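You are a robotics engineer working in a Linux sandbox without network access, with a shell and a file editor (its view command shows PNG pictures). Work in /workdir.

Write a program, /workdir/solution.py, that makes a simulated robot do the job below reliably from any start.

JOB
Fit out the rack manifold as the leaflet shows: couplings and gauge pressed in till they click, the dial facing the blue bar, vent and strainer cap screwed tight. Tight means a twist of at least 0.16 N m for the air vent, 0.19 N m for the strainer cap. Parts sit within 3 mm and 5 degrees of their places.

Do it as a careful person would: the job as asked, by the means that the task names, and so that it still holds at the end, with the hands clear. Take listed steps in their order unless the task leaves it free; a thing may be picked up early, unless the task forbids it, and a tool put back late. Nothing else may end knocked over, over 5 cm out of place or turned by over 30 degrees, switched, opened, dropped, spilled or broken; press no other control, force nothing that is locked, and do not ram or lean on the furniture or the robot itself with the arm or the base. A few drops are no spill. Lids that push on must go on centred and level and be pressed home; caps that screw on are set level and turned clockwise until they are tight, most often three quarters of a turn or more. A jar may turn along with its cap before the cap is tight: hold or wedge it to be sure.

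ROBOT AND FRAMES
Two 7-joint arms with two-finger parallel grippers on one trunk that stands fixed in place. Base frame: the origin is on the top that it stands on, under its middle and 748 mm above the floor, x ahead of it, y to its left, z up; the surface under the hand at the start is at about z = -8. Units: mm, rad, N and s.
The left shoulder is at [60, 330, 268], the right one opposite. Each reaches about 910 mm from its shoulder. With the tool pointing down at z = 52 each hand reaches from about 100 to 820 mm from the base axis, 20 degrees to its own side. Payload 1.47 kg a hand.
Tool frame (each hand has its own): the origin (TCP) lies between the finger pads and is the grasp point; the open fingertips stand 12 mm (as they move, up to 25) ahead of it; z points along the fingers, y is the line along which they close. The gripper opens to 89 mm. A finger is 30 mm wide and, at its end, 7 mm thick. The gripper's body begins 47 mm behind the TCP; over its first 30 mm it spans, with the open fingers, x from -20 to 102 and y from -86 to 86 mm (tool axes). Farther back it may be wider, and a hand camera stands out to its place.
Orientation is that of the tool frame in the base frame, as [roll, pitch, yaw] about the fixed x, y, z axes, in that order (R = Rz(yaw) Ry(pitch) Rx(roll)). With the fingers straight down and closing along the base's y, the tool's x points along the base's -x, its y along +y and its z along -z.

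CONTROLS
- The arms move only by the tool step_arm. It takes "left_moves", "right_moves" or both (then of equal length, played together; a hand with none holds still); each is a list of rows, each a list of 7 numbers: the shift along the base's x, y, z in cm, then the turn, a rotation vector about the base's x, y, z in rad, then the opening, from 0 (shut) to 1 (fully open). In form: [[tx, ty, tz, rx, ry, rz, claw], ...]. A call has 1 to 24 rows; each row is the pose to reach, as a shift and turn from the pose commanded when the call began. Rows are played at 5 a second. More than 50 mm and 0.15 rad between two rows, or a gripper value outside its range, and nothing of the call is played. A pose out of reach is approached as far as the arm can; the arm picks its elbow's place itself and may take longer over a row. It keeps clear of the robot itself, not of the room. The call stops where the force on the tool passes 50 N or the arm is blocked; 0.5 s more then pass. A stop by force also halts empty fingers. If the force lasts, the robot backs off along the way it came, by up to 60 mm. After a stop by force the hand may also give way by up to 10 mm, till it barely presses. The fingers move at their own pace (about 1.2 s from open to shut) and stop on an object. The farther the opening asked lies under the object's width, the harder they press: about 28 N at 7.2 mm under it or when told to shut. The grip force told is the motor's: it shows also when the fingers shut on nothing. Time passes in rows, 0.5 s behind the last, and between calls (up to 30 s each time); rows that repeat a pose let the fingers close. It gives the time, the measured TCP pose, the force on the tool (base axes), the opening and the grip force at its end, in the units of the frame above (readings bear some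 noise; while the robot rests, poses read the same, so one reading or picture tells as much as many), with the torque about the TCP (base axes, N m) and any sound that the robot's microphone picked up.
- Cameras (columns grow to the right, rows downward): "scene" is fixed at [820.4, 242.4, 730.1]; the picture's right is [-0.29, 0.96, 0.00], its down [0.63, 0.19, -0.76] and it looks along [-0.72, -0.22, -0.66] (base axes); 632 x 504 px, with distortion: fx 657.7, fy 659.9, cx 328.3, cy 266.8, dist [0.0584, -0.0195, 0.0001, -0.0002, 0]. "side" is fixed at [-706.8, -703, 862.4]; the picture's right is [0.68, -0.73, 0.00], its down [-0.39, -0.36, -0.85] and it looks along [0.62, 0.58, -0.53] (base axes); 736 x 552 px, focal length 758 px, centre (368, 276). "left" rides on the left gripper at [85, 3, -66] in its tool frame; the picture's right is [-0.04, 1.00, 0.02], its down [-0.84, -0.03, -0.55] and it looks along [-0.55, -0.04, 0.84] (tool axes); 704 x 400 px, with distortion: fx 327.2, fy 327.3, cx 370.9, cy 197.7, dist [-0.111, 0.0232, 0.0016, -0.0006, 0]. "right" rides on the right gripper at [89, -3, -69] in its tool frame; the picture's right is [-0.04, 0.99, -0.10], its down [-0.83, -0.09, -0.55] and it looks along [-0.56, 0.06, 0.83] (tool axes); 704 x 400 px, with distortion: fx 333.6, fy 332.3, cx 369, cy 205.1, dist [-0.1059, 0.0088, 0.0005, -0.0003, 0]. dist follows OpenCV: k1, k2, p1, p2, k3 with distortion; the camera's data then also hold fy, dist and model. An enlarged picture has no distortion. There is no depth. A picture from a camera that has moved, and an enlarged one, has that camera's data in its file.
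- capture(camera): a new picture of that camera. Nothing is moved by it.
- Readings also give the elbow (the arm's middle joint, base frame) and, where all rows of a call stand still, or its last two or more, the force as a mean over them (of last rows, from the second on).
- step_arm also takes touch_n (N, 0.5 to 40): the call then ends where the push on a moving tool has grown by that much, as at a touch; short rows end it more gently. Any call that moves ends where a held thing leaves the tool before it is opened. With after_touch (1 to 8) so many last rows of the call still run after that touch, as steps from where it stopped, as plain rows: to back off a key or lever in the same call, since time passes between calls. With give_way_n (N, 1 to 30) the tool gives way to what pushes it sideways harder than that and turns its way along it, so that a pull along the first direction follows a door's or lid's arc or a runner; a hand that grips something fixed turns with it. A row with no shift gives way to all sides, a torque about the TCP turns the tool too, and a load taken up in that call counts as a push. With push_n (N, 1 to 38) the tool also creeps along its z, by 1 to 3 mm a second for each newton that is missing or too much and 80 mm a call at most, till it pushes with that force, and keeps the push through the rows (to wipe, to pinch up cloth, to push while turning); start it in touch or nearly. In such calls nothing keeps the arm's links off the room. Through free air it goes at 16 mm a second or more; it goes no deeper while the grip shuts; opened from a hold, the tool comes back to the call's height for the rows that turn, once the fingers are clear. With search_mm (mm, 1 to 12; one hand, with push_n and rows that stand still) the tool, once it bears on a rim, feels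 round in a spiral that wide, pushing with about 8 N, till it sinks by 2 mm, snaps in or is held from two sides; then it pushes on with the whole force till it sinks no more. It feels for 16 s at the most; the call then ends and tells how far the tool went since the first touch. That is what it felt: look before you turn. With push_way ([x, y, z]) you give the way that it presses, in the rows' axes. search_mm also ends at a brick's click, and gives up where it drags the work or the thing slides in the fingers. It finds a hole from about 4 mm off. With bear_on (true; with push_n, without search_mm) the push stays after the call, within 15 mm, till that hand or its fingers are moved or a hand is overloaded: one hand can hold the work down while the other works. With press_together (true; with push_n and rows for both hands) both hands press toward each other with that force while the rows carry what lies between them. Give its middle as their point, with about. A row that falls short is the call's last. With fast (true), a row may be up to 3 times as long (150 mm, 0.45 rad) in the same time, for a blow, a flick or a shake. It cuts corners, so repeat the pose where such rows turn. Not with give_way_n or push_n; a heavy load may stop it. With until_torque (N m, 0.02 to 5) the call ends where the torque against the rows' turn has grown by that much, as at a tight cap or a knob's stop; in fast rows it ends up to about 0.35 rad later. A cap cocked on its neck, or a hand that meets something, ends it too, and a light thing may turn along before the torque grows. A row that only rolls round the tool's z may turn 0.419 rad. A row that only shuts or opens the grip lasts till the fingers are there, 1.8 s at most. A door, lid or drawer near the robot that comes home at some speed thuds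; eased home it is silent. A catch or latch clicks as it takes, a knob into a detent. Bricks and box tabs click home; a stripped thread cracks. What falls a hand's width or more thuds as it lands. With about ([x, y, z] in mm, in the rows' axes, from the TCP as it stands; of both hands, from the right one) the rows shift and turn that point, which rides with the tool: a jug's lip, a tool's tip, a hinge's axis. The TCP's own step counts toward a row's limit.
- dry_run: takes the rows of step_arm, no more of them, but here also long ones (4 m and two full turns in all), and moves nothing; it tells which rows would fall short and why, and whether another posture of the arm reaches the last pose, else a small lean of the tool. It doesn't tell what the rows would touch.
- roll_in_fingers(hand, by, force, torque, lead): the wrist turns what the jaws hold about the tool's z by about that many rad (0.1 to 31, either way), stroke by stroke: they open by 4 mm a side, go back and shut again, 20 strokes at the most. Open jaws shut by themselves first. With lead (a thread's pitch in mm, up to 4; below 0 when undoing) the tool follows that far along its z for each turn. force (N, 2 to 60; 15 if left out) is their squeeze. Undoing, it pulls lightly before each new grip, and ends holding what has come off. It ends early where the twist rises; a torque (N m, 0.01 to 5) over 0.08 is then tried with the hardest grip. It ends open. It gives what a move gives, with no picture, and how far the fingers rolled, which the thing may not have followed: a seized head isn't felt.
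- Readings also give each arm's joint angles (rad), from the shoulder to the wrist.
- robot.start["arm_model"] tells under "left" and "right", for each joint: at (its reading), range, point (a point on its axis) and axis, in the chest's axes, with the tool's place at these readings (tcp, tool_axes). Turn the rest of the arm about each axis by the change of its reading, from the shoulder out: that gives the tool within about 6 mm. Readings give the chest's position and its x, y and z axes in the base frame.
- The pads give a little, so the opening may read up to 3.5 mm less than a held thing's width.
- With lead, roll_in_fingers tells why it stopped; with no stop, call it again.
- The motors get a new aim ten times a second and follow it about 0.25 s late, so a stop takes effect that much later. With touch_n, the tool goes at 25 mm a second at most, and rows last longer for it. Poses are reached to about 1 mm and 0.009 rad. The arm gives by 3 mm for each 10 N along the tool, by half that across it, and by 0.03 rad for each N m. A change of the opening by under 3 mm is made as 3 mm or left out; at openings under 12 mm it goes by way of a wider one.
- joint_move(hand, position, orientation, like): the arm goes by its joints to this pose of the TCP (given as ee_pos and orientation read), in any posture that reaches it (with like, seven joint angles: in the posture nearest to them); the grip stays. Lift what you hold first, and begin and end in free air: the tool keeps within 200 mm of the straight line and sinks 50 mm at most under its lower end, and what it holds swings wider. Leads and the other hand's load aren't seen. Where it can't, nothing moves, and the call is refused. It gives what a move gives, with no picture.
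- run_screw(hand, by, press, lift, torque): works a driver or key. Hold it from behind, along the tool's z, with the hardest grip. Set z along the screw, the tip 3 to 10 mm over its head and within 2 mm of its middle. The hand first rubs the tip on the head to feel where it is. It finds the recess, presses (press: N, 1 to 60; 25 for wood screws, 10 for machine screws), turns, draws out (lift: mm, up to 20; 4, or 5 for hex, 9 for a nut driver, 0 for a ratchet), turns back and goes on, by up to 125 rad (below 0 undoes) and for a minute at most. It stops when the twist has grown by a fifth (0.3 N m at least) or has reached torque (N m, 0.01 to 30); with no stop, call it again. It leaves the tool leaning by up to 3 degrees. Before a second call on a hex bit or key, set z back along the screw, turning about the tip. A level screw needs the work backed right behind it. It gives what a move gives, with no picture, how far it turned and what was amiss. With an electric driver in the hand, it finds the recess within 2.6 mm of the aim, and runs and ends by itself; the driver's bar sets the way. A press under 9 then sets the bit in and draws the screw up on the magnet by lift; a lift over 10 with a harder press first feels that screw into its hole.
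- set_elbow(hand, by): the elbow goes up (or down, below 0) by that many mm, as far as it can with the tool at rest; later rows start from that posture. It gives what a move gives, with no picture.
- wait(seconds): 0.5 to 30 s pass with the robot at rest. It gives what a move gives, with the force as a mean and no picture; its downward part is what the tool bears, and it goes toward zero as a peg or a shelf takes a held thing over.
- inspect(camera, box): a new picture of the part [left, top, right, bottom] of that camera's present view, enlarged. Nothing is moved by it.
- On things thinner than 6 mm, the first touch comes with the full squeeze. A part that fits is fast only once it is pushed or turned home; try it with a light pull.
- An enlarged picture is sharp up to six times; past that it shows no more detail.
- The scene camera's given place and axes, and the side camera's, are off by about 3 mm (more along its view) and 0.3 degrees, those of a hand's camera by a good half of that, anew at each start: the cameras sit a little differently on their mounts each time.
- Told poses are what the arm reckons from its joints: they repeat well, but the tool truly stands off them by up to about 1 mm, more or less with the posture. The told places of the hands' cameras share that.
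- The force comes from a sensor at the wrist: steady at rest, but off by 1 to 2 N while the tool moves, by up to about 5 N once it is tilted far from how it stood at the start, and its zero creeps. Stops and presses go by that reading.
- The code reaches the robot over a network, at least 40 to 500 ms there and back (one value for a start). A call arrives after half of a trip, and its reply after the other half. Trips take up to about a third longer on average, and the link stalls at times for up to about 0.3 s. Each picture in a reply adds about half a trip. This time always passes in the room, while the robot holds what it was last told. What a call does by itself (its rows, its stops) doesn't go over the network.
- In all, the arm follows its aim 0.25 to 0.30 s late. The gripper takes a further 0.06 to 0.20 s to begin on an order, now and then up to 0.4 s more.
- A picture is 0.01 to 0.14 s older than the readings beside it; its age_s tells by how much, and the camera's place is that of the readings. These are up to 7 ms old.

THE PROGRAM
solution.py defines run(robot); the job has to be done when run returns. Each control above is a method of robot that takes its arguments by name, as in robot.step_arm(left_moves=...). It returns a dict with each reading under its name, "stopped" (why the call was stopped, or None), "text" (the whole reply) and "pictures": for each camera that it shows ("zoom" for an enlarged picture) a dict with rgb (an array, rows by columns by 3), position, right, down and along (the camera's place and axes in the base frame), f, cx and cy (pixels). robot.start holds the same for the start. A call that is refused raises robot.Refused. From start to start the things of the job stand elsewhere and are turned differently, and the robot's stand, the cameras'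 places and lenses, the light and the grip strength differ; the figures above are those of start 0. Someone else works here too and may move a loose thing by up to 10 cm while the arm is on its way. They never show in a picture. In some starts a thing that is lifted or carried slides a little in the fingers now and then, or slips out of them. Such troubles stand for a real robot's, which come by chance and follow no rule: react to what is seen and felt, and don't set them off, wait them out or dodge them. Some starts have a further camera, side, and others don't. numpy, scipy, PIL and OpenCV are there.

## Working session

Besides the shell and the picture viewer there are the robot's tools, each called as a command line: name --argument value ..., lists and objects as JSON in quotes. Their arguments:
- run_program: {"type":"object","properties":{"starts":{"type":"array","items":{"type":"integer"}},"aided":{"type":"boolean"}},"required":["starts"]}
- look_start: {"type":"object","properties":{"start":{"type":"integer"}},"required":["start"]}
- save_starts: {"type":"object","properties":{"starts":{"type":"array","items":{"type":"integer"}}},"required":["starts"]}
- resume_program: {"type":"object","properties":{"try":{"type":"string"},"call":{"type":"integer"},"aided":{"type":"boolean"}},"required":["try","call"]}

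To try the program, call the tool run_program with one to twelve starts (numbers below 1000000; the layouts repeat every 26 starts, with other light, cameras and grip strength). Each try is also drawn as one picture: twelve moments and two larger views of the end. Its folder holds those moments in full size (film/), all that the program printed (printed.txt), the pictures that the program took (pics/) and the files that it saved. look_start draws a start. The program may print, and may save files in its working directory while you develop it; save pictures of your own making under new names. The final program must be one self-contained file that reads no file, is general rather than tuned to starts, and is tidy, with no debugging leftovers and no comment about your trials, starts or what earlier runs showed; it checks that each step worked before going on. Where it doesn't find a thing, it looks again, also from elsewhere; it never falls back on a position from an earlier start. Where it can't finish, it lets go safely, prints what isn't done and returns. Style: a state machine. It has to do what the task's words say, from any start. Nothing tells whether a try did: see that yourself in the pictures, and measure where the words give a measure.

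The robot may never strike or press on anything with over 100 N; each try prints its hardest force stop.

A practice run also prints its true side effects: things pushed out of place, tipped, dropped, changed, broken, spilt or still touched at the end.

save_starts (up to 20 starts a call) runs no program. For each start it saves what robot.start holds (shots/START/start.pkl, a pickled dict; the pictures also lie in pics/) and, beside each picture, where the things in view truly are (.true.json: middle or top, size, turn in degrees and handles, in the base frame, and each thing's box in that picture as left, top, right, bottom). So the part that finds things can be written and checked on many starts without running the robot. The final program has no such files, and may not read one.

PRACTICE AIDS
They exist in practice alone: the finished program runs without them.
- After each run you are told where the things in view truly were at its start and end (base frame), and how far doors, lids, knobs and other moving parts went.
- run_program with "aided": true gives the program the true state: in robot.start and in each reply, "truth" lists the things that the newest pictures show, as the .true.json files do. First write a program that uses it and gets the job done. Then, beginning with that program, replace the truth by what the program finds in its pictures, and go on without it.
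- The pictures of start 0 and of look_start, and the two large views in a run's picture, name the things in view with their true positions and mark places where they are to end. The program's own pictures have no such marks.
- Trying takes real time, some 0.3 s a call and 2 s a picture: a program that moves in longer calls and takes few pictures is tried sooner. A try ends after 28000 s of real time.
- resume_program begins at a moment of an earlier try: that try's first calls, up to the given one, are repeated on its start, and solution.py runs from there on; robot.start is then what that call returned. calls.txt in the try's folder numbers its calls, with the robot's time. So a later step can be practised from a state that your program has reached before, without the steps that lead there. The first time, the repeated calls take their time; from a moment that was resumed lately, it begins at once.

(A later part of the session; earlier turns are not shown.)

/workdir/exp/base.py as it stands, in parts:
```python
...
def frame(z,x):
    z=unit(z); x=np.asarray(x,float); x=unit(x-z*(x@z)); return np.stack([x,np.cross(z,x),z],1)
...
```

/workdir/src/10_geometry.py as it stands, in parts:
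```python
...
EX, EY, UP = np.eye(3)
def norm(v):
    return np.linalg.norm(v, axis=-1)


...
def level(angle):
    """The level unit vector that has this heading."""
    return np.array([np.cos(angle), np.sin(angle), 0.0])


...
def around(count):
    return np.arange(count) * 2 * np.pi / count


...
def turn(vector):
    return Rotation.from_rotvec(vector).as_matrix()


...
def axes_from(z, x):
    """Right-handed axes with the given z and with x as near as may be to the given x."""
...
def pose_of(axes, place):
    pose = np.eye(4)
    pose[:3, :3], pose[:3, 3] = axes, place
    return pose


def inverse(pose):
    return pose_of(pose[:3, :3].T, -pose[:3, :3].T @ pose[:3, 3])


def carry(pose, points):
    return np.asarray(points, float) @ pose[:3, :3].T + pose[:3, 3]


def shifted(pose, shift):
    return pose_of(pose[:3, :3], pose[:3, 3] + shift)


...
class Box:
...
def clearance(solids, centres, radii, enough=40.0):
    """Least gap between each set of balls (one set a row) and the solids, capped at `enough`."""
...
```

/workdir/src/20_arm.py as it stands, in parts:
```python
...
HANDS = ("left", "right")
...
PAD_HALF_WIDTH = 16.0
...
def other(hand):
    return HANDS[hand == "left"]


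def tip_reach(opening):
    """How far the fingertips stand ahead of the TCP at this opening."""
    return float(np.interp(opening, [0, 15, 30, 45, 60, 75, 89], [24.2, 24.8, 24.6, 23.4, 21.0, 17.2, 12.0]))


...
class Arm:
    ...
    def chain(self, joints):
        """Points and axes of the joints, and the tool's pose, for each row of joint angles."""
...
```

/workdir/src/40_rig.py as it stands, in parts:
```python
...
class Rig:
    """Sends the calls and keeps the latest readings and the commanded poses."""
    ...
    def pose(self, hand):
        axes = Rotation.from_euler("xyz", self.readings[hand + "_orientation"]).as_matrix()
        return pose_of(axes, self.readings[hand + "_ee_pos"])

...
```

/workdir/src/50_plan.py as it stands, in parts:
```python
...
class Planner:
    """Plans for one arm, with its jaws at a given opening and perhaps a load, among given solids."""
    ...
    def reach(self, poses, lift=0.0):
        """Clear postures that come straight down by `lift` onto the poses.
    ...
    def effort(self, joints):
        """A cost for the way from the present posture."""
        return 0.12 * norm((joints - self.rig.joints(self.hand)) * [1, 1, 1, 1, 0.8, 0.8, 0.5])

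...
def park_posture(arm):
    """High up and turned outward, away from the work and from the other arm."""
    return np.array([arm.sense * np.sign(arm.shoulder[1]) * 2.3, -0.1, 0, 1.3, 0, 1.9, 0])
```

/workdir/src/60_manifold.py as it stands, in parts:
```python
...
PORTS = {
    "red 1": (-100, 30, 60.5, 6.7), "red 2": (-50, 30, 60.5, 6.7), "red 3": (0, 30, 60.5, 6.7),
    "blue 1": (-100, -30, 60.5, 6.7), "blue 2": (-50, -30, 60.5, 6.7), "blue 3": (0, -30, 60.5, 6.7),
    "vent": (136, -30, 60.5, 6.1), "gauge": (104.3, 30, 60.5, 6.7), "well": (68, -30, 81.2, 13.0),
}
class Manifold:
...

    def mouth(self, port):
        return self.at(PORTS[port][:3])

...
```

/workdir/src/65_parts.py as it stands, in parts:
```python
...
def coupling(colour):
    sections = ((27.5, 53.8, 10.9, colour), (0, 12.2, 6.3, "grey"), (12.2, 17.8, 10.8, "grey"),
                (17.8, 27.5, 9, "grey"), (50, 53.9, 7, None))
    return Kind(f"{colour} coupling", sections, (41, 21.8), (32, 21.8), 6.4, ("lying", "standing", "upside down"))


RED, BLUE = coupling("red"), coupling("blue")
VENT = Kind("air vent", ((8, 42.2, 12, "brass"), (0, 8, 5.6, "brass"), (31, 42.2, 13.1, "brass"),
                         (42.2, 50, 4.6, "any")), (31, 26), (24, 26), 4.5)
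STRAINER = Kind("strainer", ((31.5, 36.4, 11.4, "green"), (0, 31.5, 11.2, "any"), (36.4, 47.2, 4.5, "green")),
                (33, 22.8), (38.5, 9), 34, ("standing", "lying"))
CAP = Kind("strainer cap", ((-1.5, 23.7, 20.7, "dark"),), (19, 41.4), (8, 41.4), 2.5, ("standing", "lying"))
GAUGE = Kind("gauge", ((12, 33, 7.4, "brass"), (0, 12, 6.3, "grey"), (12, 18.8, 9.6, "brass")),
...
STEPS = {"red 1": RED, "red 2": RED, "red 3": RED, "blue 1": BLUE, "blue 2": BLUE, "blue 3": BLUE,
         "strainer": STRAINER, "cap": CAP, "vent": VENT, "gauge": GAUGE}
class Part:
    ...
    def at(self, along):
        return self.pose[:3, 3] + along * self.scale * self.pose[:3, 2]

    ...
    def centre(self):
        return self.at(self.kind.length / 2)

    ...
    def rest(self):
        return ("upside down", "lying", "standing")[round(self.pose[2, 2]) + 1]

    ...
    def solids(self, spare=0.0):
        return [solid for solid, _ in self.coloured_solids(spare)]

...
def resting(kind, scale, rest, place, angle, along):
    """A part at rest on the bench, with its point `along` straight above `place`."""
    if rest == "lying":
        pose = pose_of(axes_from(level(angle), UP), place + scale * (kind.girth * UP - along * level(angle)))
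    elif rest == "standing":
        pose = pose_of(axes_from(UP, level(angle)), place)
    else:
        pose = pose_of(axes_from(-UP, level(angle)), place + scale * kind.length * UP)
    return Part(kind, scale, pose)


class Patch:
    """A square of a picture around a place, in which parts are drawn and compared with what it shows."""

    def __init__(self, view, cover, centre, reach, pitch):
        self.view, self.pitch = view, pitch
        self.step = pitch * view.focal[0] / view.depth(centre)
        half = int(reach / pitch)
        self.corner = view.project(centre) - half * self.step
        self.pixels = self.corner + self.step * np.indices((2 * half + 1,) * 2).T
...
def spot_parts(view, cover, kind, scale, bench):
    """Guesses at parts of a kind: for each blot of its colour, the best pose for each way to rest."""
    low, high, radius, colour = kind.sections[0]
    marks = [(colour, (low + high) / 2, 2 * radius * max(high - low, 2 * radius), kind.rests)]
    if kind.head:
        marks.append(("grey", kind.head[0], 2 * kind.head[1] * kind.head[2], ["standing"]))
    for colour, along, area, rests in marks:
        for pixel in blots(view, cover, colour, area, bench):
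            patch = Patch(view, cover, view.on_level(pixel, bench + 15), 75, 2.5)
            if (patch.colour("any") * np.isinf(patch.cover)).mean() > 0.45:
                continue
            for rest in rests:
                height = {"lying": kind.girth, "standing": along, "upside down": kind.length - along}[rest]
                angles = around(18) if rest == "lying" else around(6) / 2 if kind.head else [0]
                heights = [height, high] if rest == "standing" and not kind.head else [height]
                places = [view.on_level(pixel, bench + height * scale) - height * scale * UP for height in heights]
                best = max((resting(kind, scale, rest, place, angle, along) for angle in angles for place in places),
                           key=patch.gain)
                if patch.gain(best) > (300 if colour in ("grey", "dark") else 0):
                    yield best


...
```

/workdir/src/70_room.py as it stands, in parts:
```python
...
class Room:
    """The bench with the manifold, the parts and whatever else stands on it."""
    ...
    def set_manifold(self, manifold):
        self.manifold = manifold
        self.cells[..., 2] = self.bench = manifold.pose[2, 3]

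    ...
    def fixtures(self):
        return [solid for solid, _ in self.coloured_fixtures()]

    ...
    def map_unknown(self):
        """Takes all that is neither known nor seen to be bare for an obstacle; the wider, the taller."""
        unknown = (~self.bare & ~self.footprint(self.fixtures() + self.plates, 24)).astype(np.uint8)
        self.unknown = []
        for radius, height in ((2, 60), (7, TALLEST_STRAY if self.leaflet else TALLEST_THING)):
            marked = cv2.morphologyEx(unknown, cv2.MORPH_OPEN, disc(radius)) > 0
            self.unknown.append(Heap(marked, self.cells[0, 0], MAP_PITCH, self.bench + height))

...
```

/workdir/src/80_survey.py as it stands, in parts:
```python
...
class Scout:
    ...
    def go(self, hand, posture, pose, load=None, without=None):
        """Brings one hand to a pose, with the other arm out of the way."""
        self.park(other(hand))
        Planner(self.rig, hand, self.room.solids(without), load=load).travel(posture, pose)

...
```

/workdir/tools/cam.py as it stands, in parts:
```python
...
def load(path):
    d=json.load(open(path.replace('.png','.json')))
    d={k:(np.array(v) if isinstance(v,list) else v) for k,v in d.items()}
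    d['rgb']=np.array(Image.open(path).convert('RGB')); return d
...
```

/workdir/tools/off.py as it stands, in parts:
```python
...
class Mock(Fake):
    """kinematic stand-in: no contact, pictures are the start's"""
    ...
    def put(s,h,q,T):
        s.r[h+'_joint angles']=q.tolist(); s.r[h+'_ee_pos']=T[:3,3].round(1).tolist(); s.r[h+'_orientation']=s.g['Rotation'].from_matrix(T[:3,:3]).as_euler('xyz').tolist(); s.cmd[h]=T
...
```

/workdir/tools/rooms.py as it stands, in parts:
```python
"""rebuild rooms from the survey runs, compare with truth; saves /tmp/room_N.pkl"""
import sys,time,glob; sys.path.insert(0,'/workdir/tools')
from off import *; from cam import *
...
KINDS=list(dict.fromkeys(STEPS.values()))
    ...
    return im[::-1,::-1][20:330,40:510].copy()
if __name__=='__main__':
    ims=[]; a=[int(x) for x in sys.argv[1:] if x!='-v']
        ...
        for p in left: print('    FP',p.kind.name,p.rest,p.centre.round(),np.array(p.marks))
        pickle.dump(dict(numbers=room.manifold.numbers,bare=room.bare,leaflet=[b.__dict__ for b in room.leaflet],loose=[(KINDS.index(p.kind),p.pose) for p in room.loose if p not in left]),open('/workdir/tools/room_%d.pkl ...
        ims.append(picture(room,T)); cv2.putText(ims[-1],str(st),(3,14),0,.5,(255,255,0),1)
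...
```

```bash
cd /workdir && python3 - <<'E'
p='src/65_parts.py'; s=open(p).read()
s=s.replace(', 6.4, ("lying", "standing", "upside down"))',', 6.4)')
s=s.replace('''        return ("upside down", "lying", "standing")[round(self.pose[2, 2]) + 1]''','''        return "standing" if self.pose[2, 2] > 0.7 else "lying"''')
a=s.index('    if rest == "lying":\n        pose ='); b=s.index('class Patch')
s=s[:a]+'''    if rest == "standing":
        return Part(kind, scale, pose_of(turn(angle * UP), place))
    foot = place + scale * (kind.girth * UP - along * level(angle))
    return Part(kind, scale, pose_of(axes_from(level(angle), UP), foot))


'''+s[b:]
s=s.replace('''                height = {"lying": kind.girth, "standing": along, "upside down": kind.length - along}[rest]
''','').replace('''heights = [height, high] if rest == "standing" and not kind.head else [height]''','''heights = [kind.girth] if rest == "lying" else [along] if kind.head else [along, high]''')
s=s.replace("(31, 26), (24, 26), 4.5)","(34, 26), (24, 26), 4.5)").replace("(19, 41.4)","(14, 41.4)")
open(p,'w').write(s)
p='src/60_manifold.py'; s=open(p).read()
s=s.replace('''    def mouth(self, port):
        return self.at(PORTS[port][:3])''','''    def mouth(self, port):
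        return self.at(PORTS["well" if port in ("strainer", "cap") else port][:3])''')
open(p,'w').write(s)
E
cat > src/75_grips.py <<'E'
# ----------------------------------------------------------------------------
# Choice of grips, hands and resting places
# ----------------------------------------------------------------------------
BENCH_GAP = 1.5  # between the fingers and the bench, in a grip on a lying part
LIFT = 70.0


@dataclass
class Grip:
    hold: np.ndarray  # the tool's pose in the part's frame
    width: float
    cost: float

    def lowest(self, axis):
        """How far the fingertips come down along an axis of the part's frame."""
        corners = [(x, 0, tip_reach(self.width)) for x in (-PAD_HALF_WIDTH, PAD_HALF_WIDTH)]
        return (carry(self.hold, corners) @ axis).min()


def side_grips(part):
    """Grips on a lying part, from above and leaning along it."""
    middle, width = np.multiply(part.kind.side_grip, part.scale)
    depth = part.kind.girth * part.scale - BENCH_GAP
    axis = np.linspace(-60, 60, 241)[:, None] * UP
    grips = []
    for lean, cost in ((55, 0), (45, 0.3), (64, 0.4), (30, 0.9), (0, 1.5), (-25, 2), (-45, 2)):
        way = -np.array([np.cos(np.radians(lean)), 0, np.sin(np.radians(lean))])
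        for side in (-1, 1):
            grip = Grip(pose_of(axes_from(way, np.cross(side * EY, way)), np.zeros(3)), width, cost)
            grip.hold[0, 3] = -depth - grip.lowest(EX)
            across, _, along = carry(inverse(grip.hold), axis).T
            grip.hold[2, 3] = middle - axis[(np.abs(across) < PAD_HALF_WIDTH) & (along < tip_reach(width)), 2].mean()
            grips.append(grip)
    return grips


def top_grip(part, angle, lean=0.0, shallow=False):
    """A grip on a standing part from above; the more it leans, the nearer to the pads' low corner."""
    low, width = np.multiply(part.kind.top_grip, part.scale)
    low = max(low, part.scale * part.kind.length - 7) if shallow else low
    axes = turn(angle * UP) @ turn(lean * EY) @ axes_from(-UP, EX)
    aside = np.clip(50 * lean, -10, 10)
    height = low + (PAD_HALF_WIDTH - abs(aside)) * abs(np.sin(lean)) * (not shallow)
    return Grip(pose_of(axes, height * UP - axes @ [aside, 0, tip_reach(width)]), width, 2.5 * abs(lean) + 2 * shallow)


def grips_on(part):
    if part.rest == "lying":
        return side_grips(part)
    angles = around(2) + np.pi / 2 if part.kind.head else around(16)
    return [top_grip(part, angle, lean, shallow) for angle in angles for lean in (0, -0.2, 0.2, -0.5, 0.5, -0.8, 0.8)
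            for shallow in (False, True)[:2 if part.kind in (RED, BLUE) else 1]]


@dataclass
class Approach:
    """A pose of a hand, and the posture from which it comes straight down onto it."""
    hand: str
    pose: np.ndarray
    posture: np.ndarray
    lift: float
    opening: float
    cost: float
    index: int  # of the pose among those that were offered

    @property
    def above(self):
        return shifted(self.pose, self.lift * UP)


class Tactics:
    def __init__(self, rig, room):
        self.rig, self.room = rig, room

    def approaches(self, hand, poses, opening, without, costs=0.0, lift=LIFT):
        """The best approach to each of the poses that the hand can reach, the cheapest first."""
        planner = Planner(self.rig, hand, self.room.solids(without), opening, other_parked=True)
        index, postures, cost = planner.reach(poses, lift)
        cost = cost + planner.effort(postures) + np.broadcast_to(costs, len(poses))[index]
        best = {}
        for k in np.argsort(cost):
            best.setdefault(index[k], Approach(hand, poses[index[k]], postures[k], lift, opening, cost[k], index[k]))
        return list(best.values())

    def picks(self, part):
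        """The ways to pick a part up, each an approach and a grip, the cheapest first."""
        grips, found = grips_on(part), []
        for hand in HANDS:
            untried = grips
            for spare, cost in ((18, 0.0), (8, 1.0)):
                reached = self.approaches(hand, [part.pose @ grip.hold for grip in untried], grips[0].width + spare,
                                          part, [grip.cost + cost for grip in untried])
                found += [(approach, untried[approach.index]) for approach in reached]
                untried = [grip for k, grip in enumerate(untried) if all(k != done.index for done in reached)]
        return sorted(found, key=lambda pick: pick[0].cost)

    def depth(self, part, grip):
        """How deep a part is led into its port before the hand lets go."""
        return min(part.kind.entry * part.scale, grip.lowest(UP) - 2)

    def insertions(self, hand, part, grip, port):
        """The approaches that set a held part into its port."""
        seat = self.room.manifold.mouth(port) - self.depth(part, grip) * UP
        angles = self.room.manifold.numbers[3] + around(16)
        poses = [pose_of(turn(angle * UP), seat) @ grip.hold for angle in angles]
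        return self.approaches(hand, poses, grip.width + 10, part)

    def direct(self, part, port, picks):
        """The cheapest of the picks after which the same hand can set the part into its port; or None."""
        best, least = None, np.inf
        for hand in HANDS:
            for approach, grip in [pick for pick in picks if pick[0].hand == hand and pick[1].hold[2, 2] < 0.1][:5]:
                if approach.cost + 1 < least:
                    cost = approach.cost + min((way.cost for way in self.insertions(hand, part, grip, port)), default=np.inf)
                    best, least = ((approach, grip), cost) if cost < least else (best, least)
        return best, least

    def free_places(self, part, count=8):
        """Roomy places on the bench within easy reach, well apart from each other."""
        room = self.room
        places = room.cells[::5, ::5][room.bare[::5, ::5]]
        spans = np.array([norm((places - arm.shoulder)[:, :2]) for arm in self.rig.arms.values()])
        things = room.fixtures() + room.unknown + room.plates
        things += [solid for loose in room.loose if loose is not part for solid in loose.solids()]
        space = clearance(things, (places + 5 * UP)[:, None], 0.0, 110.0)
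        merit = np.where(space > 50, space - 0.15 * np.abs(spans - 450).sum(0), -np.inf)
        found = []
        while len(found) < count and np.isfinite(merit.max()):
            found.append(places[merit.argmax()])
            merit[norm(places - found[-1]) < 90] = -np.inf
        return found

    def rests(self, part):
        """The part as it could be put down at the free places."""
        return [resting(part.kind, part.scale, part.rest, place, angle, part.kind.length / 2)
                for place in self.free_places(part) for angle in around(10)]

    def relay(self, part, port, picks):
        """The cheapest of the picks that lets the part be put down where a hand can take it on to its port.

        Gives that pick and the part as it is to be put down; or None.
        """
        rests = self.rests(part)
        onward = np.full(len(rests), np.inf)
        for hand in HANDS:
            grips = side_grips(part)[:6] if part.rest == "lying" else [
                top_grip(part, np.pi / 2, lean) for lean in (0, -0.5, 0.5)]
            for grip in grips:
                insertions = self.insertions(hand, part, grip, port) if grip.cost + 2.5 < onward.min() else []
                poses = [rest.pose @ grip.hold for rest in rests] if insertions else []
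                for approach in self.approaches(hand, poses, grip.width + 30, part, grip.cost):
                    onward[approach.index] = min(onward[approach.index], approach.cost + insertions[0].cost)
        useful = [k for k in np.argsort(onward)[:30] if np.isfinite(onward[k])]
        best, least = None, np.inf
        for approach, grip in sorted(picks, key=lambda pick: pick[0].cost - pick[1].cost * (part.rest == "lying"))[:8]:
            downs = self.approaches(approach.hand, [rests[k].pose @ grip.hold for k in useful], grip.width + 18, part,
                                    onward[useful])
            if downs:
                return (approach, grip), rests[useful[downs[0].index]]
        return None
E
cat > tools/plan1.py <<'E'
import sys; sys.path.insert(0,'/workdir/tools')
from rooms import *
def load_room(l):
    d=pickle.load(open('/workdir/tools/room_%d.pkl'%l,'rb')); mk=Mock(l,g); rig=Rig(mk); room=Room(rig); room.set_manifold(Manifold(*d['numbers'])); room.bare=d['bare']
    for b in d['leaflet']: B=Box.__new__(Box); B.__dict__.update(b); room.leaflet.append(B)
    room.loose=[Part(KINDS[k],room.manifold.scale,p) for k,p in d['loose']]; room.map_unknown()
    for h in HANDS: q=park_posture(rig.arms[h]); mk.put(h,q,rig.arms[h].chain(q[None])[2][0])
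    rig.readings.update(mk.r); return rig,room
if __name__=='__main__':
  for l in map(int,sys.argv[1:]):
    rig,room=load_room(l); T=Tactics(rig,room); M=room.manifold; out=[]; t0=time.time()
    for port,K in STEPS.items():
        ps=[p for p in room.loose if p.kind is K]; pk={p:T.picks(p) for p in ps}; ds={p:T.direct(p,port,pk[p]) for p in ps}; p=min(ps,key=lambda p:ds[p][1]); txt=''
        if not ds[p][0]:
            for p in ps:
                r=T.relay(p,port,pk[p])
                if r: txt='R%s%.0f>'%(r[0][0].hand[0],r[0][0].cost); p.pose=r[1].pose; ds[p]=T.direct(p,port,T.picks(p)); break
            else: txt='NONE(%s picks %s)'%(port,[(len(pk[p]),p.centre.round().tolist()) for p in ps])
        if ds[p][0]: txt+='%s%.0f'%(ds[p][0][0].hand[0],ds[p][1])
        room.loose.remove(p); p.pose=pose_of(turn((M.numbers[3]-np.pi/2)*UP),M.mouth(port)-K.entry*UP); room.in_ports[port]=p
        if K is not STRAINER:
            n=[len(T.approaches(h,[p.pose@top_grip(p,a).hold for a in around(12)],K.top_grip[1]+16 if K not in(RED,BLUE) else 0,p,lift=40)) for h in HANDS]
            if max(n)<(1 if K in(RED,BLUE) else 12): txt+='!%s'%n
        out.append(txt)
    print(l,'%.0fs'%(time.time()-t0),*out,flush=True)
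E
(python3 tools/plan1.py 0 1 2 3 4 5 6 > /tmp/o1 2>&1 &) ; timeout 560 python3 tools/plan1.py 7 8 9 10 11 12 13 14; cat /tmp/o1
```

```text
7 4s r2 r2 Rl4>l2 r2 NONE(blue 2 picks [(0, [319.0, -29.0, 7.0]), (0, [122.0, -13.0, 7.0])]) NONE(blue 3 picks [(0, [319.0, -29.0, 7.0])]) r2 r2 l3 NONE(gauge picks [(0, [321.0, -292.0, 7.0])])
8 4s l4 NONE(red 2 picks [(0, [370.0, -32.0, 3.0]), (0, [306.0, -25.0, 3.0])]) NONE(red 3 picks [(0, [370.0, -32.0, 3.0])]) l2 NONE(blue 2 picks [(0, [186.0, 119.0, 3.0]), (0, [228.0, -22.0, 3.0])]) NONE(blue 3 picks [(0, [186.0, 119.0, 3.0])]) l2 l1 r2![10, 2] r2
9 3s l2 r2 NONE(red 3 picks [(0, [363.0, -382.0, 9.0])]) r3 l3 l3 l1 l1![10, 2] r3![0, 0] r1
10 4s l2 l4 l7 r2 r2 l4 r2 l1 r4 l5
11 5s l3 r3 Rl3>r2 l3 l5 Rr4>l2 l3 r2![11, 11] Rr4>l3![10, 11] r2
12 4s l3 l5 Rr5>l2 l3 l3 NONE(blue 3 picks [(0, [91.0, 31.0, 3.0])]) l1 r2 r5 r3
13 4s l2 l3 r3 l2 l3 r4 r1 l2 r5 Rr2>l2
14 4s l2 l3 Rl3>l2 r2 l2 l4 r2 r2 r4![10, 2] NONE(gauge picks [(0, [187.0, -259.0, 8.0])])
0 4s r2 r2 r4 l9 NONE(blue 2 picks [(0, [105.0, -14.0, 3.0]), (0, [120.0, 70.0, 3.0])]) NONE(blue 3 picks [(0, [105.0, -14.0, 3.0])]) l2 l1 NONE(vent picks [(0, [201.0, -343.0, 5.0])])![11, 2] Rl4>l2
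1 4s r2 r2 r2 l2 Rr5>l2 NONE(blue 3 picks [(0, [147.0, -301.0, 2.0])]) r2 r2![0, 9] r2 NONE(gauge picks [(0, [119.0, -450.0, 2.0])])
2 3s l3 l3 Rl3>l2 r2 l4 NONE(blue 3 picks [(0, [425.0, -174.0, 10.0])]) l2 r2 r2 r2
3 4s r2 l3 Rl4>l2 l2 l2 Rl4>l2 l3 r5![0, 2] r2![0, 1] r2
4 4s l2 NONE(red 2 picks [(0, [137.0, -245.0, 1.0]), (0, [422.0, -141.0, 1.0])]) NONE(red 3 picks [(0, [137.0, -245.0, 1.0])]) r2 l3 l3 l1 r3![10, 2] l3![0, 0] r2
5 3s r2 l3 NONE(red 3 picks [(0, [253.0, -156.0, 3.0])]) l3 Rl3>l2 NONE(blue 3 picks [(0, [415.0, -175.0, 3.0])]) r3 l3 r2 NONE(gauge picks [(0, [172.0, -386.0, 2.0])])
6 4s l3 Rl3>l2 NONE(red 3 picks [(0, [869.0, 118.0, 4.0])]) l2 l3 l4 l1 l1 Rr3>l2 r3
```

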